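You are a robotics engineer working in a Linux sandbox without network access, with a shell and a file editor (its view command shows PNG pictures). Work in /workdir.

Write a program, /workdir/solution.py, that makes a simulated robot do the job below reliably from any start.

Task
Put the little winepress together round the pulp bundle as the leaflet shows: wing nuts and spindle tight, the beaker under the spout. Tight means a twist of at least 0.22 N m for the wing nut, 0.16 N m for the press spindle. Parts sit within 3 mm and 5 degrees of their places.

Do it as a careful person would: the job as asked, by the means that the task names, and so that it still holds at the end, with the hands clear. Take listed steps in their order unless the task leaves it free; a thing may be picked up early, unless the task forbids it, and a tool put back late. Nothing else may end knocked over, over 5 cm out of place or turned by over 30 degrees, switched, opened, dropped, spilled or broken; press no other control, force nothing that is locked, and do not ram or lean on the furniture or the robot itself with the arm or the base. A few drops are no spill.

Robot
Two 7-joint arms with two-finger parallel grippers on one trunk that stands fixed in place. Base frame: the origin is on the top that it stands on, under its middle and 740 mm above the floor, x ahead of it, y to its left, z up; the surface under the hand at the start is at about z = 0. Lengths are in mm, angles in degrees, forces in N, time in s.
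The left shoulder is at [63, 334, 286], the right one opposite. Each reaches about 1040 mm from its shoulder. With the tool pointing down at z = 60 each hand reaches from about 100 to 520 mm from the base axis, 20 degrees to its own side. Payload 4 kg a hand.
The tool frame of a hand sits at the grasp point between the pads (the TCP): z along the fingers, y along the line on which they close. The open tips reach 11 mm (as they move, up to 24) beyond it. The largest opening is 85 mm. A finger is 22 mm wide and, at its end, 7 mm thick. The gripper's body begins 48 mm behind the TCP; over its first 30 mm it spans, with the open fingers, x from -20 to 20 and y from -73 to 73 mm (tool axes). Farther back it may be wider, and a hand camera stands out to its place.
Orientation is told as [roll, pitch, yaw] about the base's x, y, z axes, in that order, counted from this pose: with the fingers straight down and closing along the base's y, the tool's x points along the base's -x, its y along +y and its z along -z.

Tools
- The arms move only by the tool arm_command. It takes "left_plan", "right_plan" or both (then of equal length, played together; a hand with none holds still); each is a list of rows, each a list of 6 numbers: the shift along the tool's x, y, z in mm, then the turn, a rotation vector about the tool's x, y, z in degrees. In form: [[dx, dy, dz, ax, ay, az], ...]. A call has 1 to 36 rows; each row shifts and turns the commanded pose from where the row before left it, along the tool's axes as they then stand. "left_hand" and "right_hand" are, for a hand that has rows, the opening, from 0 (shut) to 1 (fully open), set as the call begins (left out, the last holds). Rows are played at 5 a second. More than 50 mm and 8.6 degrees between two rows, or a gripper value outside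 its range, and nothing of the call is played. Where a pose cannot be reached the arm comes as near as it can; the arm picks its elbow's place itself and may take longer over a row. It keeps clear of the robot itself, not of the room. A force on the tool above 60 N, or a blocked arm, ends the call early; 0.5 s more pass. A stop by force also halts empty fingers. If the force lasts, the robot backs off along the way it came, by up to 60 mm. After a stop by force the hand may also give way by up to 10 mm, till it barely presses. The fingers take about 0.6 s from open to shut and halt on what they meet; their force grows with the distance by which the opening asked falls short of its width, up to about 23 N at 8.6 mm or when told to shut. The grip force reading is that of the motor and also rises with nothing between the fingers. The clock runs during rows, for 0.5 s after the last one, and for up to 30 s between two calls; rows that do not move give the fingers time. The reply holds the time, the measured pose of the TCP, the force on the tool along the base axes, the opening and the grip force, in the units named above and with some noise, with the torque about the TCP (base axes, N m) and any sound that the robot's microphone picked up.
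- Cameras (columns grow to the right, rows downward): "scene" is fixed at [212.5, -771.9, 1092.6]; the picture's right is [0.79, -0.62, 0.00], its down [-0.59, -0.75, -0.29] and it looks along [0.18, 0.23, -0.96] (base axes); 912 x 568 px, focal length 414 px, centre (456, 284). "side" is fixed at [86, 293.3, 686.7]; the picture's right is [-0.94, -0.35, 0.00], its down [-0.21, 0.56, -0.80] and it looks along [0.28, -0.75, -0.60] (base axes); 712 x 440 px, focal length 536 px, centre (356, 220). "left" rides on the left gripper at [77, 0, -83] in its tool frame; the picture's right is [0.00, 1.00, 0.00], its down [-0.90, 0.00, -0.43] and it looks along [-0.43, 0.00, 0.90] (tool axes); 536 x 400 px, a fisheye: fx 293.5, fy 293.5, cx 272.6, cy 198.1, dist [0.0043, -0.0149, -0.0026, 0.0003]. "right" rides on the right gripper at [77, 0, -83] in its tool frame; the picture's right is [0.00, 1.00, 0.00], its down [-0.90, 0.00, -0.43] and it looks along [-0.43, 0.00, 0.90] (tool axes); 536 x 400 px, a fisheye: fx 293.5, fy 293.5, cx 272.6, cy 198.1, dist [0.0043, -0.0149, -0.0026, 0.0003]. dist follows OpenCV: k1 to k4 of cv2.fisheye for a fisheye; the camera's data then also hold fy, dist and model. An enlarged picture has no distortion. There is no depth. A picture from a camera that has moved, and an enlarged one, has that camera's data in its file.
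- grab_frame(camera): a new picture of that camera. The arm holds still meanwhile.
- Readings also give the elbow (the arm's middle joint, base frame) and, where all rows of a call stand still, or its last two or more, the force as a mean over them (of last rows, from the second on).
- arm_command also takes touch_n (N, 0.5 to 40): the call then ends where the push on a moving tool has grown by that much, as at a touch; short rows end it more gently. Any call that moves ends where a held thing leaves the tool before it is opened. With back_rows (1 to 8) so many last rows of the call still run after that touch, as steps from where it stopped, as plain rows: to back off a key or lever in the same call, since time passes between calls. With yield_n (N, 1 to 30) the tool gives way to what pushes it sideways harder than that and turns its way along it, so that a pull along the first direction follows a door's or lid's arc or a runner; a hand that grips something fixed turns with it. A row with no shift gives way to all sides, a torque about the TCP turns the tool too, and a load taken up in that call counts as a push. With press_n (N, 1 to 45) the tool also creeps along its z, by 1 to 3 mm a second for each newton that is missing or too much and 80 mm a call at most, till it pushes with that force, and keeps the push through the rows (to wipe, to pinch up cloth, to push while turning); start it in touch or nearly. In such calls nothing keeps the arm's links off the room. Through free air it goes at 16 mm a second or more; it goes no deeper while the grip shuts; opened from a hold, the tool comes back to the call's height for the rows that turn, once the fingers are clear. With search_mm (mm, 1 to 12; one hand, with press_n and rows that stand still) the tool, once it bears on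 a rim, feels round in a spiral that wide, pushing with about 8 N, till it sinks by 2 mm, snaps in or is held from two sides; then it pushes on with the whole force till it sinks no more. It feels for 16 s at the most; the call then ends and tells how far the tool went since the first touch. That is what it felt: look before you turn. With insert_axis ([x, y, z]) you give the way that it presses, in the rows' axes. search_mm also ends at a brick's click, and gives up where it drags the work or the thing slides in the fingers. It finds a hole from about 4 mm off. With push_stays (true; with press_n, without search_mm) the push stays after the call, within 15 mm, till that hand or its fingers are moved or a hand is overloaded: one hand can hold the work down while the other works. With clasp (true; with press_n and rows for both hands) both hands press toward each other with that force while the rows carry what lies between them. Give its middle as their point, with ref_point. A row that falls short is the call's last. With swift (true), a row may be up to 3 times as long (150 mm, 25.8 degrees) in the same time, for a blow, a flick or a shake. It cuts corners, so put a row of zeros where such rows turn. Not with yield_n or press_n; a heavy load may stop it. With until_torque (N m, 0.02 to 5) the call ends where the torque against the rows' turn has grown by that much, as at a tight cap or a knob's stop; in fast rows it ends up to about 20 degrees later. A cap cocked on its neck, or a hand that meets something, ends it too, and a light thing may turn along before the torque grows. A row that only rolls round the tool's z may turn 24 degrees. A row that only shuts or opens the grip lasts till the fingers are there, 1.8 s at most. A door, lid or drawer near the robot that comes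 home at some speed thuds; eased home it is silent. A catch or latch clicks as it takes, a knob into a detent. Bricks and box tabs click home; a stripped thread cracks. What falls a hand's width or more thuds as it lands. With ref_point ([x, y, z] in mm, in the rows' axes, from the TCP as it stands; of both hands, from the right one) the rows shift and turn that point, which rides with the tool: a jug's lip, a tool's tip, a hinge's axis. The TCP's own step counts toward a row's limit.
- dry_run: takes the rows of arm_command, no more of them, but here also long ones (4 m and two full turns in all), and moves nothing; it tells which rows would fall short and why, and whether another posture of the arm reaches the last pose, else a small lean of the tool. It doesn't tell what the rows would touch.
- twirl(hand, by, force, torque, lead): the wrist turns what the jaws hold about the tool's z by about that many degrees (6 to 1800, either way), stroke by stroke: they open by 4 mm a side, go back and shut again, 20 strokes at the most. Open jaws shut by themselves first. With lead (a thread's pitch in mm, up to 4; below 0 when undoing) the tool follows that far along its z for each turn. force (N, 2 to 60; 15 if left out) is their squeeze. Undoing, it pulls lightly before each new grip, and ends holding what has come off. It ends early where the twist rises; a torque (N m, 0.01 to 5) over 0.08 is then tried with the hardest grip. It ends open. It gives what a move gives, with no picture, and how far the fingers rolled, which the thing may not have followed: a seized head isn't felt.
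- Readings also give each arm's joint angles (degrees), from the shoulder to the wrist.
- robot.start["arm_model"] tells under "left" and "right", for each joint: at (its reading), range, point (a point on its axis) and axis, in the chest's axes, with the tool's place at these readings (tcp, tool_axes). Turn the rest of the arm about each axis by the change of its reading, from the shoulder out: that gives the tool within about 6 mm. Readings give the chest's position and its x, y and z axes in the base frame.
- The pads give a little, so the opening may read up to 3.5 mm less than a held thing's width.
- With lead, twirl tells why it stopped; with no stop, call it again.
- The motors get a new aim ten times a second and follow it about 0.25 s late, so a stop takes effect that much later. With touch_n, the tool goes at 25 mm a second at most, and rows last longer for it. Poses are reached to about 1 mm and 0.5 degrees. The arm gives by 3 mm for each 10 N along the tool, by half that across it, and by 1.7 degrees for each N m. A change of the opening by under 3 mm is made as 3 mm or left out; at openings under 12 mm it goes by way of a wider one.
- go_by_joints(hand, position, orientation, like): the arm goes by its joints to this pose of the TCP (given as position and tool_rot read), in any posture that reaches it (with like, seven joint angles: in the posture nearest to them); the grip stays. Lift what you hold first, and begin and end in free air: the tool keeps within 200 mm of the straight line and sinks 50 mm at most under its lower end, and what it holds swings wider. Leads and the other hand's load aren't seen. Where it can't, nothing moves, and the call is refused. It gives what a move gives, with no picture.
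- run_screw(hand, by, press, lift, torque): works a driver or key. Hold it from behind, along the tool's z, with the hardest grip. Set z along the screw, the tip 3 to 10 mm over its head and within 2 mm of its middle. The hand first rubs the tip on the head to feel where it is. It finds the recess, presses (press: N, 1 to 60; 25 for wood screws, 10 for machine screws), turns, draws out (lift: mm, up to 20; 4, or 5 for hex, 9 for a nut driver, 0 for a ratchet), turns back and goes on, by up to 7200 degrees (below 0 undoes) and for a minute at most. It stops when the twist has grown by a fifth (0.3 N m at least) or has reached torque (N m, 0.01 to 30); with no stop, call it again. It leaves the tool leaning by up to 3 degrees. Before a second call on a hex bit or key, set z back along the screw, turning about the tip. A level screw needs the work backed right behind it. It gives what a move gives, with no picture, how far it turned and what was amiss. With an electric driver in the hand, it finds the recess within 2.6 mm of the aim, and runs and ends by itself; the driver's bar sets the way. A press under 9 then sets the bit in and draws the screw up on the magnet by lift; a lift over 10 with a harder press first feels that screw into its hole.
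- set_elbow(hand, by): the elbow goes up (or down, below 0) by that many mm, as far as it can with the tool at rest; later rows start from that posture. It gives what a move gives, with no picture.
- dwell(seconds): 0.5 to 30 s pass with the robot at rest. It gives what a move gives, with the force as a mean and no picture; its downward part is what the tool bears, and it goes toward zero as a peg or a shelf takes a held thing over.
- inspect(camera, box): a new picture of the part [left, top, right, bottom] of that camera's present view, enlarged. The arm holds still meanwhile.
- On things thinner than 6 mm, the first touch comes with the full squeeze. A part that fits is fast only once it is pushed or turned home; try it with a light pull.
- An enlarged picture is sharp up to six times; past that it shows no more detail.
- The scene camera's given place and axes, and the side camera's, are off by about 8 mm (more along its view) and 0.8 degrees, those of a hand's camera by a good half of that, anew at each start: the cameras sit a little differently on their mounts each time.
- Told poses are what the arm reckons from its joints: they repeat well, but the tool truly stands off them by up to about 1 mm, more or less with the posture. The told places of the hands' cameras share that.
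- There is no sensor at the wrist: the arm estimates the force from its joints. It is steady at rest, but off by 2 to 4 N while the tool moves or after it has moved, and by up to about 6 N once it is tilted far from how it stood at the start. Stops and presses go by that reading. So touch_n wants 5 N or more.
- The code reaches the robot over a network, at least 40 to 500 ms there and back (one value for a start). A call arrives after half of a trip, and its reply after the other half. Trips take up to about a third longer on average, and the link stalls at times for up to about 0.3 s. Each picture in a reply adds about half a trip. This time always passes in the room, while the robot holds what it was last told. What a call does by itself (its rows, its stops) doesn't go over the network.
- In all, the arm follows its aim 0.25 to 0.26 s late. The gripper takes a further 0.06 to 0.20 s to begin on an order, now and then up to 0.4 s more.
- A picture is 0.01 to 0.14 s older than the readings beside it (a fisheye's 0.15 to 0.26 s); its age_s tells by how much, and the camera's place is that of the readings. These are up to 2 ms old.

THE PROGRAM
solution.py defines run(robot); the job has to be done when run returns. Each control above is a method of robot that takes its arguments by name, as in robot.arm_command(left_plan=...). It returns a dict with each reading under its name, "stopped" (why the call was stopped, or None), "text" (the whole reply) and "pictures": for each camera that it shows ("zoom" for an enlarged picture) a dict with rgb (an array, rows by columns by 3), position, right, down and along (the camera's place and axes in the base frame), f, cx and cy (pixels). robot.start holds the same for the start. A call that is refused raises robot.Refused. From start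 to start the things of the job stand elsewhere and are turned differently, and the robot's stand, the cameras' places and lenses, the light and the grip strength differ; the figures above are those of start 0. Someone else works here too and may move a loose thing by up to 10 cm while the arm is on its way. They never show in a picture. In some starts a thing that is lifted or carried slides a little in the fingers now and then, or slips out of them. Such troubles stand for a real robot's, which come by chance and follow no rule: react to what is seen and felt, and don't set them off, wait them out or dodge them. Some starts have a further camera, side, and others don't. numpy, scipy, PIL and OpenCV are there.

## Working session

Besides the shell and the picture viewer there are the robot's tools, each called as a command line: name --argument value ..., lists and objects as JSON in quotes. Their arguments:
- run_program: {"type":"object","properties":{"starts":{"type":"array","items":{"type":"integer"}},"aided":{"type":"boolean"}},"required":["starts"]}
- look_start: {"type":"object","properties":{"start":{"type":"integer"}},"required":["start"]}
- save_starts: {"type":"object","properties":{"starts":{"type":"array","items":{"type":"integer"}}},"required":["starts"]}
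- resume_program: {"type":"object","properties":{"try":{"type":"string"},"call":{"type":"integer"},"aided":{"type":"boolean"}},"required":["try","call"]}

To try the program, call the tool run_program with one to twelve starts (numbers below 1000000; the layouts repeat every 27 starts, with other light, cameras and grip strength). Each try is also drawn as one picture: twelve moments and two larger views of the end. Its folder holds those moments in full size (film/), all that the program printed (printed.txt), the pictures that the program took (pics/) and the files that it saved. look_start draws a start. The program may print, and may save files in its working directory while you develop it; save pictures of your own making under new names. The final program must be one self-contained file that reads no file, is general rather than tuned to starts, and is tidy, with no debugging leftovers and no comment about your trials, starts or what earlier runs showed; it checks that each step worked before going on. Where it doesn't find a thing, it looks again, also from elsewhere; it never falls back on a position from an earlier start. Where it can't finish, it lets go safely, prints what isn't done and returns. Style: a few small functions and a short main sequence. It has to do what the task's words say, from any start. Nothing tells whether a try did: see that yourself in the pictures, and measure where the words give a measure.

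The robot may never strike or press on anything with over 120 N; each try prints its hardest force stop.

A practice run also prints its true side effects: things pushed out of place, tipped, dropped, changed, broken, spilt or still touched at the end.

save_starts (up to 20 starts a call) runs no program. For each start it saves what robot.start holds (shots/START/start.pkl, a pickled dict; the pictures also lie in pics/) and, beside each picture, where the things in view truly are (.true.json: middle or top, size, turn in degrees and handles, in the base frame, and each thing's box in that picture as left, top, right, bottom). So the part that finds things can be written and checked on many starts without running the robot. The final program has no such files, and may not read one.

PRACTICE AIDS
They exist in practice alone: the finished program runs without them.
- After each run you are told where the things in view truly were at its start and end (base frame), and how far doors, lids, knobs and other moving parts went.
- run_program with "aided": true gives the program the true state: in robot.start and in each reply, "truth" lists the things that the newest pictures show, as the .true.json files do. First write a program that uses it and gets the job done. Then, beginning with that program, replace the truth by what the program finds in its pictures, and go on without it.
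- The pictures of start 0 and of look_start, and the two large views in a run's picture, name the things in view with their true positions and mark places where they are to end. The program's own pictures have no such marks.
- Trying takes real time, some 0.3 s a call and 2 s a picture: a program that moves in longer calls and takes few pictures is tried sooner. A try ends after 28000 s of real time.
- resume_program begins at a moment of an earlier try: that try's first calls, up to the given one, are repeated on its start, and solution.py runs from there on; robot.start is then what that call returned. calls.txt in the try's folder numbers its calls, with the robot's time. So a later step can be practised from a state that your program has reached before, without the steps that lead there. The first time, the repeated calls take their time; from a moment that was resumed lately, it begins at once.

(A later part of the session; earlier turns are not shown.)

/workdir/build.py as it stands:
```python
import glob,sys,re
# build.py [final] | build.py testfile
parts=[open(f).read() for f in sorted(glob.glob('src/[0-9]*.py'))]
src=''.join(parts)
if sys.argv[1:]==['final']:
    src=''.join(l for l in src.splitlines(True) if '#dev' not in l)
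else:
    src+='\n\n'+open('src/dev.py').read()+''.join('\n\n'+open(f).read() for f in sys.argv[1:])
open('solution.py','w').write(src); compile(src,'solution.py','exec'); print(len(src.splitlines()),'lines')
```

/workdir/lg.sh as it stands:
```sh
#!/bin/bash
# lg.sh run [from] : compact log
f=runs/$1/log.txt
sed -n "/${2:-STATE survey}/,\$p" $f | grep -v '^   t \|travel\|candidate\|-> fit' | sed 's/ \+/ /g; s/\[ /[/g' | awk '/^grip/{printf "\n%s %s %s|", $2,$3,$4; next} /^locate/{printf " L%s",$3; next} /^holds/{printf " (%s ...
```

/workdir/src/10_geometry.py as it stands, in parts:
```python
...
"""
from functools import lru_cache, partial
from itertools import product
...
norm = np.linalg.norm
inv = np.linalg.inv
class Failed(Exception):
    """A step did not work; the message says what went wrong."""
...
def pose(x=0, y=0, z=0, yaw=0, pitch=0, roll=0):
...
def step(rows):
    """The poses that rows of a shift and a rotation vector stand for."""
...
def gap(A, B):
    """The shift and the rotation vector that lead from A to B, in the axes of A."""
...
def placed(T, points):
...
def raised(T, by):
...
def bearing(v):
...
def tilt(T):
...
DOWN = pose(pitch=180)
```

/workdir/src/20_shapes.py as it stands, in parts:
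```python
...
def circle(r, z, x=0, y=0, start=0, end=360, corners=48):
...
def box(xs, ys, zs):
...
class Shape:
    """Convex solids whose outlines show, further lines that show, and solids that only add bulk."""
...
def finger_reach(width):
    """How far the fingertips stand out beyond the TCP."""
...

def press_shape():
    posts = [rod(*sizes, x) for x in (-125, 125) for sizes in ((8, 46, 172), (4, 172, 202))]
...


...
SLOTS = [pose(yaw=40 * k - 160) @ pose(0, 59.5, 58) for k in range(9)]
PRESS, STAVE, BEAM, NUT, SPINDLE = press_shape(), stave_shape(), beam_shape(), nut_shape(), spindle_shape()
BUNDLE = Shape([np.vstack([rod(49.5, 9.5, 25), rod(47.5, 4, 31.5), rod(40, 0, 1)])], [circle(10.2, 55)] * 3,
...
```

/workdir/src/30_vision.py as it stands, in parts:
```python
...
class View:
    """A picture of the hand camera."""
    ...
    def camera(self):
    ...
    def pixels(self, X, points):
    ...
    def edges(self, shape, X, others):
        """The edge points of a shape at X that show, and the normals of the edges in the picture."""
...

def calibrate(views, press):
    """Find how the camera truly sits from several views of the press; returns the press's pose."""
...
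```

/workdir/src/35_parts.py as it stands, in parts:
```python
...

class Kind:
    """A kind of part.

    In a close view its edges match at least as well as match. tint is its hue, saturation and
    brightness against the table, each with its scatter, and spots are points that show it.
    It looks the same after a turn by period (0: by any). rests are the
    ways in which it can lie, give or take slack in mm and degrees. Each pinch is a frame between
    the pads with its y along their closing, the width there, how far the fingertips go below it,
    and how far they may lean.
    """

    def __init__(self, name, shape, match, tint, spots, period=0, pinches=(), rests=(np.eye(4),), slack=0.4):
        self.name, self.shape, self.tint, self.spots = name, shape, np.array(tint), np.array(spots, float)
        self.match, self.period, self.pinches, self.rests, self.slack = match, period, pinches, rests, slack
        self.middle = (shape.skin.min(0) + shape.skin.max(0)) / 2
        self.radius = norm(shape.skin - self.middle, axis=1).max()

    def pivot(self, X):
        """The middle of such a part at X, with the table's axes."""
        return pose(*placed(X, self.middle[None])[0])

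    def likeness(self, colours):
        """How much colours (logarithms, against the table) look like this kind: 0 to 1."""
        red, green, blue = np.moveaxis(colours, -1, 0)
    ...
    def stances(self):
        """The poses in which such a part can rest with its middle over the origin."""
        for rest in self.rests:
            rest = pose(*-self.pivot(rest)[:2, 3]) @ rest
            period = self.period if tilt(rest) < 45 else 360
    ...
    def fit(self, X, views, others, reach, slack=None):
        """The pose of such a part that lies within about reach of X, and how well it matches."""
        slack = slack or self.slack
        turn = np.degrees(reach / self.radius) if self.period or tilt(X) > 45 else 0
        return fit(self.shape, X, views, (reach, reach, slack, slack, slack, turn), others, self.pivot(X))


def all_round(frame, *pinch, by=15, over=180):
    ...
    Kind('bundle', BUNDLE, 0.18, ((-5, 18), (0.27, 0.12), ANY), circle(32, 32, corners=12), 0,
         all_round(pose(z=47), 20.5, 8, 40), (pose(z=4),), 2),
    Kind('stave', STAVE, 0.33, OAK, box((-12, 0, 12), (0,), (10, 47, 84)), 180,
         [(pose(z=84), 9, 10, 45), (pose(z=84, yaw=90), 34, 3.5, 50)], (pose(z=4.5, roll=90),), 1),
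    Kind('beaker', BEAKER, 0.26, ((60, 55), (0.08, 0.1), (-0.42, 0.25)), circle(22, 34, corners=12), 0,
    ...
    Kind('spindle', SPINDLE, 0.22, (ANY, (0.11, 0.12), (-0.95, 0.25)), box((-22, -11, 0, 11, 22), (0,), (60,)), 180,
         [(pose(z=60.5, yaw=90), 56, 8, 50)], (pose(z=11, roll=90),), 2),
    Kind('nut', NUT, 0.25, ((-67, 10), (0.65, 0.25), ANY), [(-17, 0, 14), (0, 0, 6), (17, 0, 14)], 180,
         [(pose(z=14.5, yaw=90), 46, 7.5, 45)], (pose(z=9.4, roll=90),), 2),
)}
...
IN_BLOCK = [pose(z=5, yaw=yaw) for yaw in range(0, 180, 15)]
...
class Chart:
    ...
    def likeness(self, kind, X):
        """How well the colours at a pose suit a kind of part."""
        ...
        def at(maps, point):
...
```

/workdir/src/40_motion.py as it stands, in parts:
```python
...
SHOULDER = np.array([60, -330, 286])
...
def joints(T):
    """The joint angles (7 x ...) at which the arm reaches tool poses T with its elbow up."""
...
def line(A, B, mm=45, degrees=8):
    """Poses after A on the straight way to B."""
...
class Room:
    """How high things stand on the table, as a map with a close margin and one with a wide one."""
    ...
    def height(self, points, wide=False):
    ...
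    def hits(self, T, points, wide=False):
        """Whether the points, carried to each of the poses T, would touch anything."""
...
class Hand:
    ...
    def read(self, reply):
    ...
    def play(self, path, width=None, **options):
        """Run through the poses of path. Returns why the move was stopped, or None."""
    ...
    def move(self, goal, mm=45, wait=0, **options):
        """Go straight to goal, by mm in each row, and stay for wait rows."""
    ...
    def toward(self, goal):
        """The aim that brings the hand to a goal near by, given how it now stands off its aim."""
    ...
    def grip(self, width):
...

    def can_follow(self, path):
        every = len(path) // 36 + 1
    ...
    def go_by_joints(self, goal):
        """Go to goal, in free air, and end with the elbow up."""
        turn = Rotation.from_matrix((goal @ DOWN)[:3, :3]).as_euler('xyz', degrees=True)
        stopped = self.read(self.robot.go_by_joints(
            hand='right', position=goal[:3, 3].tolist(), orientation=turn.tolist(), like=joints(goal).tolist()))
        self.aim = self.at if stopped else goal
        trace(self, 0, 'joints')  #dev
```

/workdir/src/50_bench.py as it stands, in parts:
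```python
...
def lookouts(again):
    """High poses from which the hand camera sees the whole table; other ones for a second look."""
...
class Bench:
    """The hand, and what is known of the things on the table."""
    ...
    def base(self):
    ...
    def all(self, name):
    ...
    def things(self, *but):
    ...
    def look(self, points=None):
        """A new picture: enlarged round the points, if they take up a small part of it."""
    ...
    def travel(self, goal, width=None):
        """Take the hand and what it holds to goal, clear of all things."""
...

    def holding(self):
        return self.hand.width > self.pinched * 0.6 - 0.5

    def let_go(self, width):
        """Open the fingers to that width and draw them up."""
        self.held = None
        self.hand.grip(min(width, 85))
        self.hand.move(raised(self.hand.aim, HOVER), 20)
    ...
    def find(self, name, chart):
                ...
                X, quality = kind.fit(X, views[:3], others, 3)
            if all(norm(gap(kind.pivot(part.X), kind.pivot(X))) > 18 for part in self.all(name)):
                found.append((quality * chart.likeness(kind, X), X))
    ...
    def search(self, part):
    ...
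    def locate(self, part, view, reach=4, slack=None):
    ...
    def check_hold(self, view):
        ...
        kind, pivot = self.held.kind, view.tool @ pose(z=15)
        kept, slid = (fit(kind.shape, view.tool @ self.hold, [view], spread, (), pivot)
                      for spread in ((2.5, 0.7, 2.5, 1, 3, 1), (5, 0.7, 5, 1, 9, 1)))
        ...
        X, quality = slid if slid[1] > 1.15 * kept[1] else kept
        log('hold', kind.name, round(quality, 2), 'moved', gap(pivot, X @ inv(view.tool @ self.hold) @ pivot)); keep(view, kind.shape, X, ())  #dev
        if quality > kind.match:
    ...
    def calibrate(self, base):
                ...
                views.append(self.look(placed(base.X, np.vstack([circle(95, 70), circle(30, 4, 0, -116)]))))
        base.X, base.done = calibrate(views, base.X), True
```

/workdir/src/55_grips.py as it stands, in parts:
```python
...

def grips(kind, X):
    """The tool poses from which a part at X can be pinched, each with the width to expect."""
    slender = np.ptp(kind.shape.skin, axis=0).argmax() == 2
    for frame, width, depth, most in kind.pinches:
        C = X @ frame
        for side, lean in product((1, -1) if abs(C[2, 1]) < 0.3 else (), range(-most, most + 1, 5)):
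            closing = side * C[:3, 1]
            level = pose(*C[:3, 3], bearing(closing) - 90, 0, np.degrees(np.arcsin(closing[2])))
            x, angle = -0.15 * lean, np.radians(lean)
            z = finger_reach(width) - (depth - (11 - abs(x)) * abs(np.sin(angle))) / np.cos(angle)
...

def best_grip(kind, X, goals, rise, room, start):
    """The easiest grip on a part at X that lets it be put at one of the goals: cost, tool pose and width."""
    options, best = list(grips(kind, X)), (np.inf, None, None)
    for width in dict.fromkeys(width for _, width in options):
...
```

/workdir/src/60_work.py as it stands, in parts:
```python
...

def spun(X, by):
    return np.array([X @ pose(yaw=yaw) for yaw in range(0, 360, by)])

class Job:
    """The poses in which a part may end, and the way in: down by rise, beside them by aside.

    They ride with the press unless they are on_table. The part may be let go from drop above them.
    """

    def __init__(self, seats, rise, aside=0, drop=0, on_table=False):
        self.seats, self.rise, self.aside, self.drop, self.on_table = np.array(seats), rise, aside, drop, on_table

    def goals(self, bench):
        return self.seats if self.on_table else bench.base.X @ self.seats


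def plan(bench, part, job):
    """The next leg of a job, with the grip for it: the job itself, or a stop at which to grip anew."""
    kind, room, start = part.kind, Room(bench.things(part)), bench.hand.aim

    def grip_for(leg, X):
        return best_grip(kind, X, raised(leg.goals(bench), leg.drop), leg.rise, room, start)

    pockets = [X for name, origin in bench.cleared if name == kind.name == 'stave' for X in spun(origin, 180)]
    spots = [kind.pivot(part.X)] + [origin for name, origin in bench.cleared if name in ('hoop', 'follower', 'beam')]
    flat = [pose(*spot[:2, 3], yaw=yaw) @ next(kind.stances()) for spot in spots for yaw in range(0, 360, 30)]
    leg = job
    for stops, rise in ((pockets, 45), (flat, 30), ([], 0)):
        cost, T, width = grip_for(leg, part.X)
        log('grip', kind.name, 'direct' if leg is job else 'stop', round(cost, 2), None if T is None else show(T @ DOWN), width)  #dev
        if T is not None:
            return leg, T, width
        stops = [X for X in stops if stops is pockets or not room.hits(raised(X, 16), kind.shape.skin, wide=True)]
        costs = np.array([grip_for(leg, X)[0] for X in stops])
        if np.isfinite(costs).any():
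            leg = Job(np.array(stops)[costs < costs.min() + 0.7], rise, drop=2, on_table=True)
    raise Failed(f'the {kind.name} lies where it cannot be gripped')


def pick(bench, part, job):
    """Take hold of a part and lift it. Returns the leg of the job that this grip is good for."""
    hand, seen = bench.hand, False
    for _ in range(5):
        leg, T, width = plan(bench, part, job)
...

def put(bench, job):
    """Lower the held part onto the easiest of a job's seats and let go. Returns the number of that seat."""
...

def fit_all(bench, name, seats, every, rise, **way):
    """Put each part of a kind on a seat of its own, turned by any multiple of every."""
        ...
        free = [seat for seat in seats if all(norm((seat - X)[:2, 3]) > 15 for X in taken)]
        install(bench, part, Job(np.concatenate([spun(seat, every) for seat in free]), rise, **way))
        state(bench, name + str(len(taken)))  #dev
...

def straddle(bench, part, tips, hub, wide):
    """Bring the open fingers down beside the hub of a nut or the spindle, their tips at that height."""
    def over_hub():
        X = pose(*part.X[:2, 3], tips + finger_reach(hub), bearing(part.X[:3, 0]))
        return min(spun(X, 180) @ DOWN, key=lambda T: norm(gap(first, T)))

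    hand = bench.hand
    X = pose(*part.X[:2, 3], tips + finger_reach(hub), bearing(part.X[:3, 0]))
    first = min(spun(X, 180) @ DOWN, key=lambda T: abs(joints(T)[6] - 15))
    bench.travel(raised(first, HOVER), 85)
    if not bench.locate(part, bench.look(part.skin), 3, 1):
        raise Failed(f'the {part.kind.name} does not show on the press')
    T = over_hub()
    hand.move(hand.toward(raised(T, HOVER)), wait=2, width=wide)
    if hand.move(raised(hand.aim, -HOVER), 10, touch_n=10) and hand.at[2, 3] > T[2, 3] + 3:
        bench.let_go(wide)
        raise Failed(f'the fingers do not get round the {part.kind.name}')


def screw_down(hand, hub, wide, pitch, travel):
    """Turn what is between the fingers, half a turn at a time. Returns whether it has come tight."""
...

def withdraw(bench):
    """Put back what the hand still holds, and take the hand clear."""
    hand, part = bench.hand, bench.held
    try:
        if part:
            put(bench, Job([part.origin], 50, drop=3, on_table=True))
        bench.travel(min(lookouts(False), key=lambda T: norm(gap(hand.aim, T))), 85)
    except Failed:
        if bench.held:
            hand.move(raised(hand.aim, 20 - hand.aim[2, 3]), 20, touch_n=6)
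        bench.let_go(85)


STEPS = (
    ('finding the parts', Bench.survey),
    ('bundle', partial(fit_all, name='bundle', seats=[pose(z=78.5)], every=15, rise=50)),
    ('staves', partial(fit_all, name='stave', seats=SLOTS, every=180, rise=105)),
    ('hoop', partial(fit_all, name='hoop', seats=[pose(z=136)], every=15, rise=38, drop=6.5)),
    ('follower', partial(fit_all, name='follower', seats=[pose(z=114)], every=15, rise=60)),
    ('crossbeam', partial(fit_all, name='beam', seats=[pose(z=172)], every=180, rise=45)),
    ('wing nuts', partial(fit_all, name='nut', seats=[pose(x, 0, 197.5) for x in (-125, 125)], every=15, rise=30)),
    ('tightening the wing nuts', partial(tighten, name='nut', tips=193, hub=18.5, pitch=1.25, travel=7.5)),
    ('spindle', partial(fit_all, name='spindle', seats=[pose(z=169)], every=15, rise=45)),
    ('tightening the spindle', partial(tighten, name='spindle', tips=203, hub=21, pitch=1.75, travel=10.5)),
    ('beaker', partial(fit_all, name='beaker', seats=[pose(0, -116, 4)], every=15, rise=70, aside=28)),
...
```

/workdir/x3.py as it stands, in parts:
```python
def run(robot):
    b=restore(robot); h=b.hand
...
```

View /workdir/my/m.png

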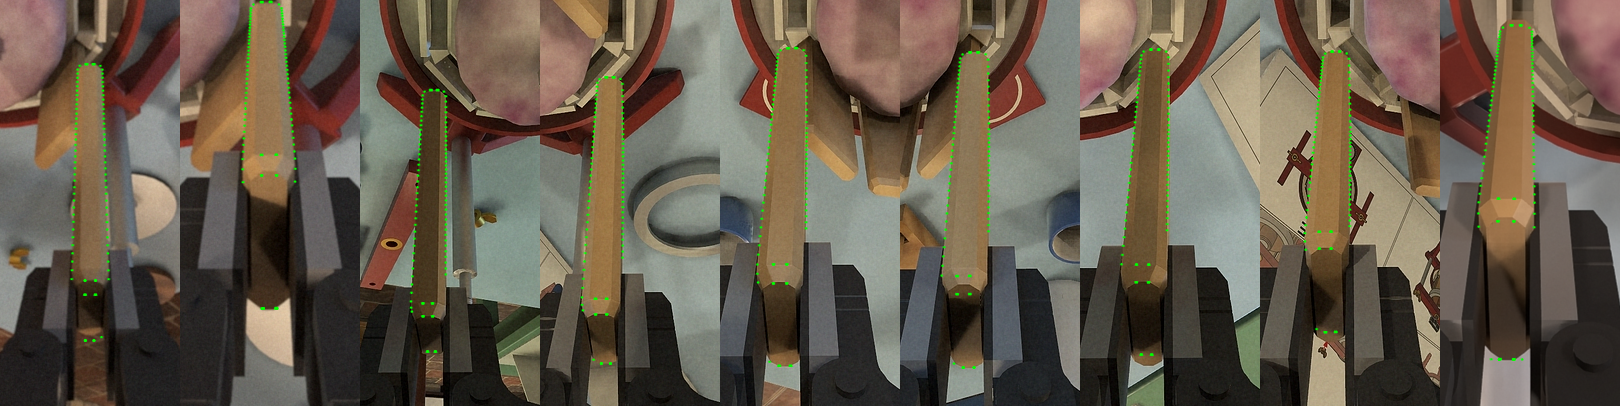

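```bash
cd /workdir && cat > ed.py <<'E'
def sub(f,a,b,n=1):
    f=[g for g in __import__('glob').glob('/workdir/src/*.py') if g.split('/')[-1].startswith(f)][0]
    s=open(f).read(); assert s.count(a)>=1,(f,a); assert n==0 or s.count(a)==n,(f,a,s.count(a)); open(f,'w').write(s.replace(a,b))
def between(f,a,b,new):
    """replace from a up to (not including) b"""
    f=[g for g in __import__('glob').glob('/workdir/src/*.py') if g.split('/')[-1].startswith(f)][0]
    s=open(f).read(); i=s.index(a); j=s.index(b,i+1) if b else len(s); open(f,'w').write(s[:i]+new+s[j:])
E
python3 - <<'E'
import sys; sys.path.insert(0,'/workdir')
from ed import *
# --- fingers as calibration anchor
sub('20','def press_shape():','''def finger_faces(width):
    """The sides of the fingers that face the hand camera."""
    corners = box((11,), width / 2 + np.array([1.1, 6.1]), finger_reach(width) - np.array([3.8, 37.5]))[[0, 1, 3, 2, 0]]
    return Shape([], [corners, corners * (1, -1, 1)], [box((-20, 20), (-45, 45), (-106, -50))], 1)


def press_shape():''')
between('30','def calibrate(views, press):',None,'''def calibrate(views, press, close_up, fingers):
    """Find how the camera truly sits, from views of the press and one of the fingers; returns the press's pose."""
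    def sighting(shape, X, view, spread):
        X, quality = fit(shape, X, [view], spread)
        log('calibration fit', round(quality, 2), gap(view.tool, X) if shape is fingers else ''); keep(view, shape, X, ())  #dev
        points = view.edges(shape, X, ())[0]
        return [(view, points, view.pixels(X, points))] * (quality > 0.4)

    def misfit(d):
        View.error = step(d[:6])
        errors = [view.pixels(view.tool if view is close_up else press @ step(d[6:]), points) - uv
                  for view, points, uv in seen]
        return np.concatenate([error.ravel() / 8 for error in errors] + [d / (5, 5, 5, .6, .6, .6, 10, 10, .3, .1, .1, 5)])

    press = pose(*press[:2, 3], 0, bearing(press[:3, 0]))
    seen = sum((sighting(PRESS, press, view, (6, 6, 5, 0.7, 0.7, 2)) for view in views), [])
    if len(seen) < 3:
        raise Failed('the pictures do not show the base clearly')
    d = least_squares(misfit, np.zeros(12), loss='soft_l1').x
    log('calibrated', d.round(2).tolist(), round(abs(misfit(d)[:-12]).mean() * 8, 2))  #dev
    close_up.riders = []
    seen += sighting(fingers, close_up.tool, close_up, (0.7, 1, 0.7, 0, 0, 0))
    d = least_squares(misfit, d, loss='soft_l1').x
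    log('calibrated', d.round(2).tolist(), round(abs(misfit(d)[:-12]).mean() * 8, 2))  #dev
    View.error = step(d[:6])
    return press @ step(d[6:])
''')
sub('50','''        base.X, base.done = calibrate(views, base.X), True
''','''        fingers = finger_faces(self.hand.grip(20))
        close_up = self.look(placed(self.hand.at, fingers.marks[:, :3]))
        base.X, base.done = calibrate(views, base.X, close_up, fingers), True
''')
# --- kinds
between('35','class Kind:','    def likeness(self, colours):','''class Kind:
    """A kind of part.

    In a close view its edges match at least as well as match. tint is its hue, saturation and
    brightness against the table, each with its scatter, and spots are points that show it. It looks
    the same after a turn by period (0: by any). rests are the ways in which it can lie, give or take
    slack in mm and degrees, and lying it may roll by so much. Each pinch is a frame between the pads
    with its y along their closing, the width there, how far the fingertips go below it, and how far
    they may lean. The weak pinches only serve to set it down in another way.
    """

    def __init__(self, name, shape, match, tint, spots, period=0, pinches=(), weak=(), rests=(np.eye(4),),
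                 slack=0.4, roll=0):
        self.name, self.shape, self.match, self.tint, self.spots = name, shape, match, np.array(tint), np.array(spots)
        self.period, self.pinches, self.weak = period, list(pinches), list(weak)
        self.rests, self.slack, self.roll = rests, slack, roll
        self.middle = (shape.skin.min(0) + shape.skin.max(0)) / 2
        self.radius = norm(shape.skin - self.middle, axis=1).max()

    def centre(self, X):
        return placed(X, self.middle[None])[0]

''')
sub('35','rest = pose(*-self.pivot(rest)[:2, 3]) @ rest','rest = pose(*-self.centre(rest)[:2]) @ rest')
sub('35','''        slack = slack or self.slack
        turn = np.degrees(reach / self.radius) if self.period or tilt(X) > 45 else 0
        return fit(self.shape, X, views, (reach, reach, slack, slack, slack, turn), others, self.pivot(X))
''','''        slack, lies = slack or self.slack, tilt(X) > 45
        turn = np.degrees(reach / self.radius) if self.period or lies else 0
        spread = reach, reach, slack, slack, slack + self.roll * lies, turn
        return fit(self.shape, X, views, spread, others, pose(*self.centre(X), bearing(X[:3, 0])))
''')
sub('35',"all_round(pose(z=47), 20.5, 8, 40), (pose(z=4),), 2),","all_round(pose(z=47), 20.5, 8, 40), rests=[pose(z=4)], slack=2),")
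sub('35',"(pose(z=84, yaw=90), 34, 3.5, 50)], (pose(z=4.5, roll=90),), 1),","(pose(z=84, yaw=90), 34, 3.5, 50)], rests=[pose(z=4.5, roll=90)], slack=1),")
sub('35',"56, 8, 50)], (pose(z=11, roll=90),), 2),","56, 8, 50)], rests=[pose(z=11, roll=90)], slack=1.5, roll=3),")
sub('35',"[(pose(z=14.5, yaw=90), 46, 7.5, 45)], (pose(z=9.4, roll=90),), 2),","[(pose(z=6.3), 18.8, 3.8, 10)], [(pose(z=14.5, yaw=90), 46, 7.5, 45)],\n         rests=[pose(z=9.4, roll=90), pose()], slack=1.5, roll=8),")
sub('50',"if all(norm(gap(kind.pivot(part.X), kind.pivot(X))) > 18 for part in self.all(name)):","if all(norm(kind.centre(part.X) - kind.centre(X)) > 18 for part in self.all(name)):")
between('50','        kept, slid = (fit','        log(\'hold\'','''        X, quality = view.tool @ self.hold, 0
        for slide, swing, skew in ((2.5, 3, 1), (6, 8, 1), (5, 18, 9)):
            if skew == 1 or quality < 1.3 * kind.match:
                spread = slide, 0.7, slide, skew, swing, skew
                X, quality = max((X, quality), fit(kind.shape, view.tool @ self.hold, [view], spread, (), pivot),
                                 key=lambda match: match[1])
''')
# --- grips
sub('55','def grips(kind, X):','def grips(kind, pinches, X):')
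sub('55','in kind.pinches:','in pinches:')
sub('55','''            closing = side * C[:3, 1]
            level = pose(*C[:3, 3], bearing(closing) - 90, 0, np.degrees(np.arcsin(closing[2])))
''','''            level = pose(*C[:3, 3], bearing(side * C[:3, 1]) - 90)
''')
sub('55','abs(C[2, 1]) < 0.3','abs(C[2, 1]) < 0.45')
sub('55','def best_grip(kind, X, goals, rise, room, start):','def best_grip(kind, pinches, X, goals, rise, room, start):')
sub('55','list(grips(kind, X))','list(grips(kind, pinches, X))')
# --- hand
sub('40','''    def can_follow(self, path):''','''    def feel(self):
        """Bear down on a rim and feel round for the hole."""
        self.play([self.aim], press_n=8, search_mm=6, insert_axis=(-self.aim[2, :3]).tolist())
        log('FEEL', self.reply['text'].split('\\n')[-1], '|', self.reply['stopped'])  #dev
        self.aim = self.at

    def can_follow(self, path):''')
sub('40','''        stopped = self.read(self.robot.go_by_joints(
            hand='right', position=goal[:3, 3].tolist(), orientation=turn.tolist(), like=joints(goal).tolist()))
''','''        try:
            stopped = self.read(self.robot.go_by_joints(
                hand='right', position=goal[:3, 3].tolist(), orientation=turn.tolist(), like=joints(goal).tolist()))
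        except self.robot.Refused as error:
            raise Failed(error)
''')
# --- work
between('60','class Job:','def pick(bench','''class Job:
    """The poses in which a part may end, and the way in: down by rise, beside them by aside.

    They ride with the press unless they are on_table. The part may be let go from drop above them,
    or where it stops within depth of them, and has to sit no more than within to their side.
    """

    def __init__(self, seats, rise, depth, within=3, aside=0, drop=0, on_table=False):
        self.seats, self.rise, self.depth, self.within = np.array(seats), rise, depth, within
        self.aside, self.drop, self.on_table = aside, drop, on_table

    def goals(self, bench):
        return self.seats if self.on_table else bench.base.X @ self.seats


def stops(bench, part, room):
    """Where a part can be set down to be gripped anew: first upright, then as it rests by itself."""
    def on_table(rest):
        spots = [kind.centre(part.X)] + [X[:3, 3] for name, X in bench.cleared if name in ('hoop', 'follower', 'beam')]
        poses = [pose(*spot[:2], 0, yaw) @ rest for spot in spots + FREE_SPOTS for yaw in range(0, 360, 30)]
        return Job([X for X in poses if not room.hits(raised(X, 16), kind.shape.skin, wide=True)][:48],
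                   25, 8, drop=3, on_table=True)

    kind = part.kind
    if kind.name == 'stave':
        pockets = [X for name, origin in bench.cleared if name == 'stave' for X in spun(origin, 180)]
        yield Job([X for X in pockets if not room.hits(raised(X, 35), kind.shape.skin)], 35, 10, on_table=True)
    elif kind.name == 'spindle':
        yield Job(spun(bench.all('block')[0].X @ IN_BLOCK[0], 30), 45, 14, on_table=True)
    else:
        yield on_table(pose())
    yield on_table(next(kind.stances()))


def plan(bench, part, job):
    """The next leg of a job, with the grip for it: the job itself, or a stop at which to grip anew."""
    kind, room, leg = part.kind, Room(bench.things(part)), job

    def grip_for(X):
        pinches = kind.pinches + kind.weak * (leg is not job)
        return best_grip(kind, pinches, X, raised(leg.goals(bench), leg.drop), leg.rise, room, bench.hand.aim)

    cost, T, width = grip_for(part.X)
    for stop in stops(bench, part, room) if T is None else ():
        costs = np.array([grip_for(X)[0] for X in stop.seats])
        if np.isfinite(costs).any():
            leg, stop.seats = stop, stop.seats[costs < costs.min() + 0.7]
            cost, T, width = grip_for(part.X)
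        if T is not None:
            break
    log('grip', kind.name, 'direct' if leg is job else 'stop', round(cost, 2), None if T is None else show(T @ DOWN), width)  #dev
    if T is None:
        raise Failed(f'the {kind.name} lies where it cannot be gripped')
    return leg, T, width


''')
between('60','def put(bench, job):','def fit_all(','''def lower(hand, end, job, outward):
    """Bring the hand down to end, feeling for the way in if need be. Returns whether it has got there."""
    T = hand.toward(end)
    hand.move(outward @ raised(T, job.rise), wait=1)
    corners = [hand.aim] + [outward @ raised(T, 4), raised(T, 4)] * bool(job.aside) + [raised(T, -5 - job.drop)]
    hand.play(np.concatenate([line(A, B, 10) for A, B in zip(corners, corners[1:])]), touch_n=8)
    log('put', 'short by', gap(end, hand.at), round(hand.at[2, 3] - end[2, 3], 1))  #dev
    if hand.at[2, 3] > end[2, 3] + job.depth and not job.aside:
        hand.feel()
        log('put', 'short by', gap(end, hand.at), round(hand.at[2, 3] - end[2, 3], 1))  #dev
    if hand.at[2, 3] < end[2, 3] + job.depth and norm((hand.at - end)[:2, 3]) < 8:
        return True
    beside = outward @ raised(T, hand.aim[2, 3] - T[2, 3] + 2)
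    hand.play([*line(hand.aim, beside, 10), *line(beside, outward @ raised(T, job.rise), 20)])
    return False


def put(bench, job):
    """Lower the held part onto the easiest of a job's seats and let go. Returns the number of that seat."""
    hand, part, skin = bench.hand, bench.held, bench.held.kind.shape.skin
    bench.check_grip()
    ends = raised(job.goals(bench), job.drop) @ inv(bench.hold)
    choice = end_costs(hand.aim, ends, Room(bench.things(part)), bench.pinched, job.rise).argmin()
    outward = pose(*-job.aside * bench.base.X[:3, 1])
    bench.travel(outward @ raised(ends[choice], job.rise))
    for _ in range(2):
        bench.check_grip()
        view = bench.look(np.vstack([placed(hand.at @ bench.hold, skin), placed(job.goals(bench)[choice], skin)]))
        if not (bench.check_hold(view) or job.on_table):
            raise Failed(f'the {part.kind.name} has slid in the fingers')
        if not (job.on_table or bench.check_press(view)):
            bench.search(bench.base)
            raise Failed('the press does not show where it stood')
        goal = job.goals(bench)[choice]
        if lower(hand, raised(goal, job.drop) @ inv(bench.hold), job, outward):
            bench.let_go(bench.pinched + RELEASE)
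            part.X = goal
            return choice
    raise Failed(f'the {part.kind.name} does not go into its place')


def set_aside(bench):
    """Put the held part down, back where it came from if that can be done."""
    hand, part = bench.hand, bench.held
    room = Room(bench.things(part))
    for stop in (Job([part.origin], 35, 10, drop=2, on_table=True), *stops(bench, part, room)):
        with suppress(Failed):
            if bench.held and len(stop.seats):
                put(bench, stop)
    if bench.held:
        hand.move(raised(hand.aim, 20 - hand.aim[2, 3]), 20, touch_n=6)
        bench.let_go(bench.pinched + RELEASE)


def sits(bench, part, seat, within, reach=2):
    """Whether a part is seen upright on its seat on the press, no more than within to the side."""
    bench.hand.grip(85)
    view = bench.look(np.vstack([part.skin, placed(bench.base.X, circle(70, 70))]))
    if not bench.locate(part, view, reach, 1.5):
        return False
    bench.check_press(view, part)
    shift = part.kind.centre(part.X) - part.kind.centre(bench.base.X @ seat)
    log('offset', part.kind.name, shift, round(tilt(part.X), 1))  #dev
    return norm(shift[:2]) < within and abs(shift[2]) < 4 and tilt(part.X) < 5


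def install(bench, part, job):
    """Bring a part to one of the seats of a job and see that it sits there."""
    trouble, within = Failed(f'the {part.kind.name} cannot be brought upright'), job.within
    for _ in range(8):
        try:
            leg = pick(bench, part, job)
            choice = put(bench, leg)
            if leg is job:
                if sits(bench, part, job.seats[choice], within):
                    part.done, part.seat = True, job.seats[choice]
                    return
                within = min(3, within + 0.5)
                raise Failed(f'the {part.kind.name} sits badly')
        except Failed as error:
            log('TROUBLE', error)  #dev
            trouble = error
            if bench.held:
                set_aside(bench)
    raise trouble


''')
sub('60','def fit_all(bench, name, seats, every, rise, **way):','def fit_all(bench, name, seats, every, **way):')
sub('60','for seat in free]), rise, **way))','for seat in free]), **way))')
between('60','def straddle(','def screw_down(','''def straddle(bench, part, tips, hub, wide):
    """Bring the open fingers down beside the hub of a nut or the spindle, their tips at that height."""
    def over_hub():
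        return spun(pose(*part.X[:2, 3], tips + finger_reach(hub), bearing(part.X[:3, 0])), 180) @ DOWN

    hand = bench.hand
    bench.travel(raised(min(over_hub(), key=lambda T: abs(joints(T)[6] - 15)), HOVER), 85)
    if not bench.locate(part, bench.look(part.skin), 3, 1):
        raise Failed(f'the {part.kind.name} does not show on the press')
    T = min(over_hub(), key=lambda T: norm(gap(hand.aim, T)))
    hand.move(hand.toward(raised(T, HOVER)), wait=2, width=wide)
    if hand.move(raised(hand.aim, -HOVER), 10, touch_n=10) and hand.at[2, 3] > T[2, 3] + 3:
        bench.let_go(wide)
        raise Failed(f'the fingers do not get round the {part.kind.name}')


''')
between('60','def withdraw(bench):','def run(robot)','''def withdraw(bench):
    """Put down what the hand still holds, and take the hand clear."""
    if bench.held:
        set_aside(bench)
    with suppress(Failed):
        bench.travel(min(lookouts(False), key=lambda T: norm(gap(bench.hand.aim, T))), 85)


STEPS = (
    ('finding the parts', Bench.survey),
    ('bundle', partial(fit_all, name='bundle', seats=[pose(z=78.5)], every=15, rise=50, depth=10, within=1.5)),
    ('staves', partial(fit_all, name='stave', seats=SLOTS, every=180, rise=105, depth=12)),
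    ('hoop', partial(fit_all, name='hoop', seats=[pose(z=136)], every=15, rise=38, depth=4, within=2, drop=6.5)),
    ('follower', partial(fit_all, name='follower', seats=[pose(z=114)], every=15, rise=60, depth=12, within=2.5)),
    ('crossbeam', partial(fit_all, name='beam', seats=[pose(z=172)], every=180, rise=45, depth=12)),
    ('wing nuts', partial(fit_all, name='nut', seats=STUDS, every=15, rise=25, depth=2.5)),
    ('tightening the wing nuts', partial(tighten, name='nut', tips=193, hub=18.5, pitch=1.25, travel=7.5)),
    ('spindle', partial(fit_all, name='spindle', seats=[pose(z=169)], every=15, rise=45, depth=10)),
    ('tightening the spindle', partial(tighten, name='spindle', tips=203, hub=21, pitch=1.75, travel=10.5)),
    ('beaker', partial(fit_all, name='beaker', seats=[pose(0, -116, 4)], every=15, rise=70, depth=6, within=2.2, aside=28)),
)


''')
sub('20',"PRESS, STAVE, BEAM","STUDS = [pose(x, 0, 197.5) for x in (-125, 125)]\nPRESS, STAVE, BEAM")
sub('10','from functools','from contextlib import suppress\nfrom functools')
sub('60','def spun(X, by):','''FREE_SPOTS = [placed(pose(*SHOULDER[:2], yaw=swing), np.array([[r, 0, 0]]))[0]
              for r in (400, 330, 470) for swing in (-45, -70, -20, 20, 45, 70)]


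def spun(X, by):''')
sub('50','''    def holding(self):
        return self.hand.width > self.pinched * 0.6 - 0.5
''','''    def check_grip(self):
        """Make sure that the held part is still between the fingers."""
        if self.hand.width < self.pinched * 0.3:
            part, self.held = self.held, None
            part.X = self.hand.at @ self.hold
            raise Failed(f'the {part.kind.name} has slipped out')
''')
sub('50','''        self.held = None
        self.hand.grip(min(width, 85))''','''        if self.held:
            self.held.X, self.held = self.hand.at @ self.hold, None
        self.hand.grip(min(width, 85))''')
E
cat > x5.py <<'E'
def run(robot):
    b=restore(robot); h=b.hand
    global lower
    old=lower; n=[0]
    def lower(hand,end,job,outward):
        if not job.on_table:
            n[0]+=1; end=pose(*[(2.5,0),(-2,-3),(3,4)][min(n[0]-1,2)])@end
        return old(hand,end,job,outward)
    STEPS[6][1](b)
    STEPS[8][1](b)
    withdraw(b)
E
grep -n "STATE beam0" runs/024_start46/log.txt; awk '$2>434 && $2<440' runs/024_start46/calls.txt; awk '$2>423 && $2<428' runs/024_start41/calls.txt;  awk '$2>513 && $2<518' runs/024_start39/calls.txt; python3 mk.py 024_start46 beam0; python3 build.py st.py x5.py
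```

```text
474:STATE beam0 t 435.8
241 434.6 s arm_command
242 435.8 s arm_command
243 436.0 s grab_frame
244 437.2 s dry_run
257 423.4 s arm_command
258 424.7 s arm_command
259 424.8 s grab_frame
260 426.2 s dry_run
291 513.1 s arm_command
292 514.4 s arm_command
293 514.6 s grab_frame
294 516.0 s dry_run
1366 lines
```

resume_program --try "024_start46" --call 243

```text
start 46: the program ran to its end; ended at 598 s after 81 calls; force stops 0; side effects: none; picture: runs/025_start46/film.png
truly, at the start (base frame, mm): winepress base middle [366.0, -515.0, 101.0], turned -89.0 degrees; oak stave middle [192.0, -171.0, 52.0], turned -108.0 degrees; oak stave middle [177.0, -220.0, 52.0], turned -108.0 degrees; oak stave middle [161.0, -270.0, 52.0], turned -108.0 degrees; oak stave middle [238.0, -185.0, 52.0], turned -108.0 degrees; oak stave middle [223.0, -235.0, 52.0], turned -108.0 degrees; oak stave middle [207.0, -284.0, 52.0], turned -108.0 degrees; oak stave middle [284.0, -200.0, 52.0], turned -108.0 degrees; oak stave middle [268.0, -249.0, 52.0], turned -108.0 degrees; oak stave middle [253.0, -299.0, 52.0], turned -108.0 degrees; tied pulp bundle middle [111.0, -526.0, 28.0], turned -140.0 degrees; steel hoop middle [438.0, -201.0, 10.0], turned -11.0 degrees; wooden follower middle [256.0, -902.0, 22.0], turned -91.0 degrees; crossbeam middle [440.0, -836.0, 9.0], turned -92.0 degrees; juice beaker middle [173.0, -663.0, 19.0], turned 96.0 degrees; wing nut middle [96.0, -843.0, 10.0], turned 19.0 degrees
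truly, at the end (base frame, mm): winepress base middle [365.0, -515.0, 101.0], turned -89.0 degrees; oak stave middle [363.0, -566.0, 105.0], turned 150.0 degrees; oak stave middle [402.0, -456.0, 105.0], turned 170.0 degrees; oak stave middle [404.0, -573.0, 105.0], turned -170.0 degrees; oak stave middle [438.0, -475.0, 105.0], turned 131.0 degrees; oak stave middle [362.0, -463.0, 105.0], turned -150.0 degrees; oak stave middle [438.0, -552.0, 105.0], turned -130.0 degrees; oak stave middle [337.0, -535.0, 105.0], turned 110.0 degrees; oak stave middle [336.0, -494.0, 105.0], turned -110.0 degrees; oak stave middle [452.0, -514.0, 105.0], turned -90.0 degrees; tied pulp bundle middle [390.0, -514.0, 106.0], turned -95.0 degrees; steel hoop middle [393.0, -514.0, 146.0], turned -55.0 degrees; wooden follower middle [393.0, -514.0, 136.0], turned -46.0 degrees; crossbeam middle [393.0, -514.0, 181.0], turned -89.0 degrees; juice beaker middle [173.0, -663.0, 19.0], turned 96.0 degrees; wing nut middle [391.0, -389.0, 209.0], turned -178.0 degrees
```

```bash
cd /workdir && sed -i 's|/^put/{printf " put %s",$NF; next}|/^put/{printf " put %s",$NF; next} /^FEEL/{printf " FEEL{%s}", substr($0,6,230); next}|' lg.sh; ./lg.sh 025_start46 "grip"; grep -B2 -A3 FEEL runs/025_start46/log.txt | cut -c1-700 | sed 's/ \+/ /g' | head -24; python3 fits.py 025_start46 "grip" 12 0 360
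```

```text
nut stop 2.92| L0.42
nut stop 2.85| H0.45 [1.6 1. -2.3 -0.6 -1.8 0.6] put 0.9
nut direct 0.35| L0.42
nut direct 0.0| H0.37 [0.5 0.7 0.6 -0. 0.6 -0.2] P0.42 put 5.2 FEEL{stopped in row 1 (right hand): it sank and bears again, or is held from two sides; the commanded pose is now the measured one | stopped in row 1 (right hand): it sank and bears again, or is held from two sides; the commanded pose } put 0.4 L0.42 P0.41 off [0.9 0.1 1.3] 0.4 <STATE nut0 t 494.9>
nut stop 3.95| L0.38
nut stop 3.48| H0.46 [0.4 1.7 -1.5 -1.3 -1.7 0.3] put 0.8
nut direct 0.34| L0.42
nut direct 0.01| H0.37 [0.7 0.9 0.6 0.3 0.1 -0.1] P0.4 put 6.0 FEEL{stopped in row 1 (right hand): it sank and bears again, or is held from two sides; the commanded pose is now the measured one | stopped in row 1 (right hand): it sank and bears again, or is held from two sides; the commanded pose } put 1.1 L0.44 P0.45 off [1.9 -0.3 2.3] 0.4 <STATE nut1 t 560.4>
spindle direct 0.09| L0.46
spindle direct 0.02| H0.44 [0.9 1.5 -0.4 -0.2 -1.8 0.1] P0.41 put 20.6 FEEL{stopped in row 1 (right hand): it sank and bears again, or is held from two sides; the commanded pose is now the measured one | stopped in row 1 (right hand): it sank and bears again, or is held from two sides; the commanded pose } put 0.8 L0.47 P0.4 off [1.4 1.3 0.6] 0.5 <STATE spindle0 t 591.7>
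put short by [ 0.7 0.8 -5.2 -0.1 0.1 -0.1] 5.2
 t 490.8 1 {'press_n': 8, 'search_mm': 6, 'insert_axis': [0.017076516894135918, -0.002309359997702323, 0.9998515186902318]} [ 391.5 -389.3 225.2 -0.2 0.1 -179.8] err [-1.6 -0.5 4.8 0.3 1.1 -0.1] F [-0.8, 0.0, 1.8] Tz 0.11 w 18.8 J [-29, 11, -22, 112, 4, 58, 6] the right tool went since the first touch: [-1.2, -0.1, -0.6] | stopped in row 1 (right hand): it sank and bears again, or is held from two sides; the commanded
FEEL stopped in row 1 (right hand): it sank and bears again, or is held from two sides; the commanded pose is now the measured one | stopped in row 1 (right hand): it sank and bears again, or is held from two sides; the commanded pose is now the measured one
put short by [-1.5 0.3 -0.4 0. 1.1 -0.2] 0.4
 t 492.3 1 {'right_hand': 0.3623529411764706} [ 392.6 -389.5 224.9 -0.2 -0. -179.7] err [ 1.1 0.2 0.3 0. -0.1 -0.1] F [1.4, 0.1, 2.1] Tz 0.07 w 30.8 J [-29, 11, -22, 112, 4, 58, 6] 
 t 493.5 3 [ 392.4 -389.2 280.7 -0.2 0.1 -179.8] err [ 0.9 -0.1 -0.5 -0. 0. 0. ] F [0.6, -1.2, 0.0] Tz -0.07 w 30.8 J [-30, 7, -21, 105, 2, 69, 8] 
--
put short by [-0.5 0.5 -6. -0.1 -0.1 -0.4] 6.0
 t 556.7 1 {'press_n': 8, 'search_mm': 6, 'insert_axis': [0.02170605230909714, -0.002529951778362822, 0.9997611948046156]} [ 393.2 -639.6 224.6 -0.4 -1.1 150.6] err [ 3. -4. 4.8 0.5 0.1 -0.3] F [0.3, 0.1, 2.1] Tz 0.11 w 18.8 J [-42, 25, 2, 90, -1, 66, 14] the right tool went since the first touch: [3.5, 1.9, -5.0] | stopped in row 1 (right hand): it sank and bears again, or is held from two sides; the commanded p
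FEEL stopped in row 1 (right hand): it sank and bears again, or is held from two sides; the commanded pose is now the measured one | stopped in row 1 (right hand): it sank and bears again, or is held from two sides; the commanded pose is now the measured one
put short by [ 1.6 -2.9 -1.1 0.3 0.1 -0.4] 1.1
 t 557.8 1 {'right_hand': 0.3623529411764706} [ 394.5 -639.8 224.5 -0.4 -1.2 150.6] err [ 1.2 -0.5 0.1 -0. -0.1 0. ] F [0.7, -0.2, 1.1] Tz 0.09 w 30.8 J [-42, 25, 2, 90, -1, 66, 14] 
 t 559.0 3 [ 394. -639.5 279.3 -0.4 -1.1 150.6] err [ 0.7 -0.5 0.3 -0. 0. -0. ] F [1.3, 0.0, -2.0] Tz -0.12 w 30.8 J [-42, 22, 2, 84, -1, 75, 14] 
--
put short by [ 0.5 0.3 -20.6 -0.1 0.2 -0.2] 20.6
 t 588.4 1 {'press_n': 8, 'search_mm': 6, 'insert_axis': [-0.011099226616297654, -0.0034389166045285437, 0.9999324882316345]} [ 392.1 -513.9 242. 0. 1.1 -149.7] err [-2.3 2.6 19.9 0.2 0.5 -0.1] F [2.0, -1.6, 2.1] Tz 0.19 w 56.0 J [-39, 14, -11, 104, 2, 62, 58] the right tool went since the first touch: [-1.2, -3.1, -20.0] | stopped in row 1 (right hand): it sank and bears again, or is held from two sides; the commande
FEEL stopped in row 1 (right hand): it sank and bears again, or is held from two sides; the commanded pose is now the measured one | stopped in row 1 (right hand): it sank and bears again, or is held from two sides; the commanded pose is now the measured one
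put short by [-2.4 2.5 -0.8 -0.1 0.7 -0.2] 0.8
 t 589.4 1 {'right_hand': 0.8} [ 392.1 -513.9 242. 0. 1.1 -149.7] err [ 0. 0. 0. -0. 0. -0.] F [1.8, -0.9, 1.8] Tz 0.2 w 68.5 J [-39, 14, -11, 104, 2, 62, 58] 
 t 590.6 3 [ 392.4 -514. 297.3 0.1 1.2 -149.7] err [ 0.2 0.2 -0.3 -0.1 0.1 0. ] F [1.3, -1.2, -1.5] Tz -0.13 w 68.5 J [-39, 11, -11, 96, 1, 72, 58] 
```

View /workdir/my/m.png

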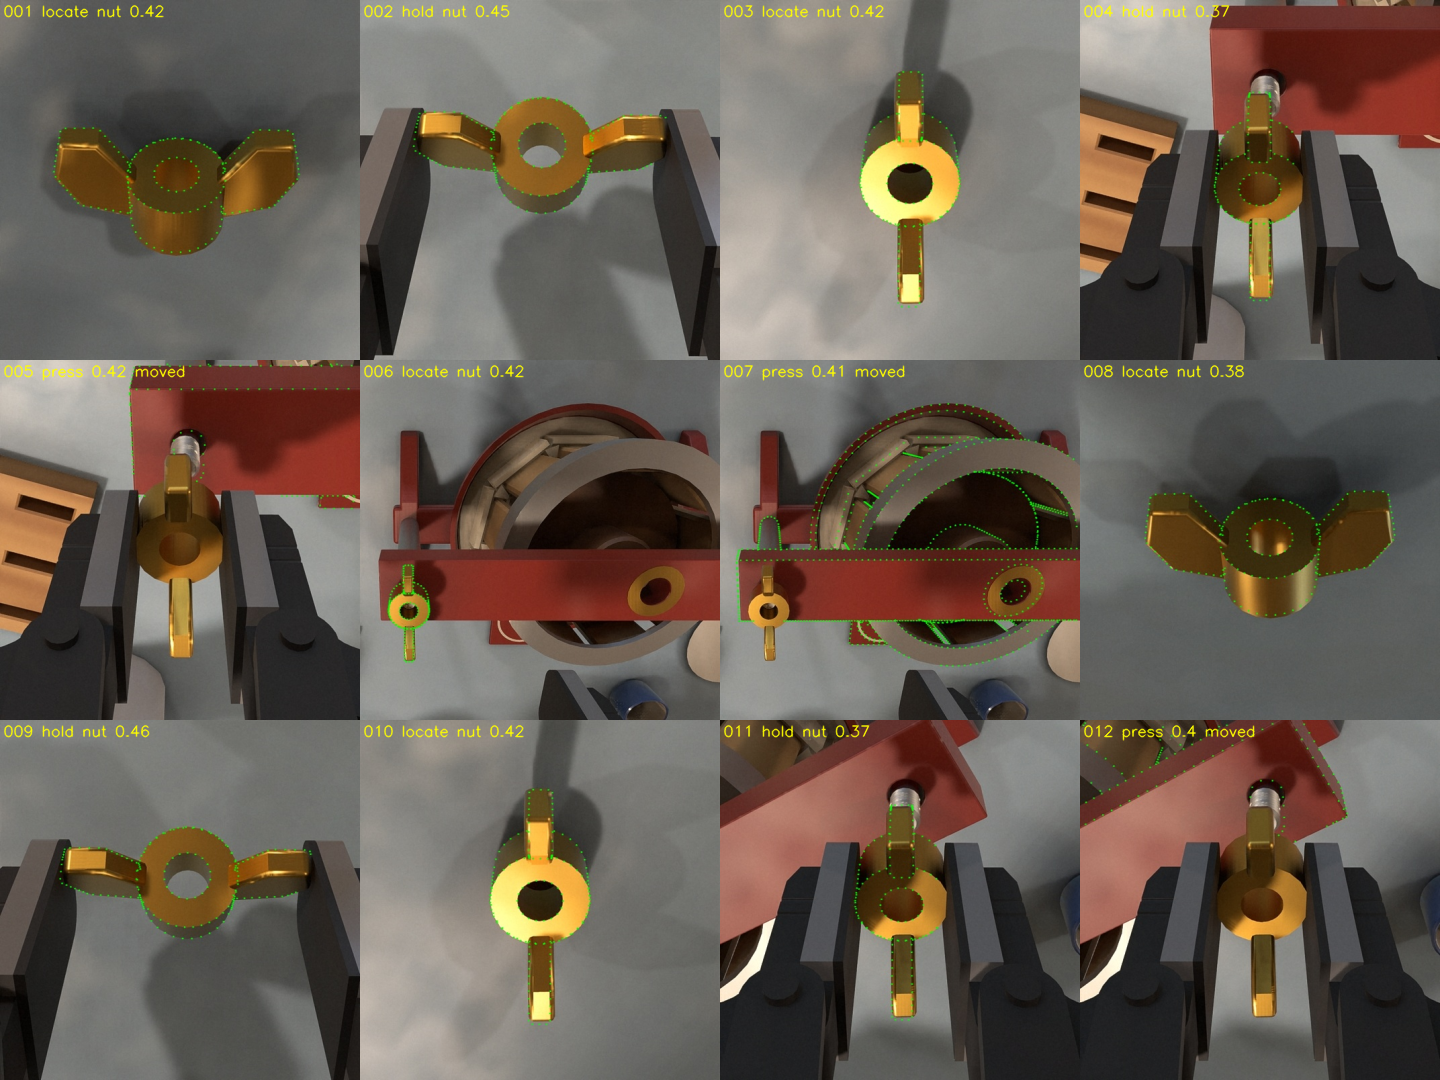

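```bash
cd /workdir; python3 build.py
```

```text
1322 lines
```

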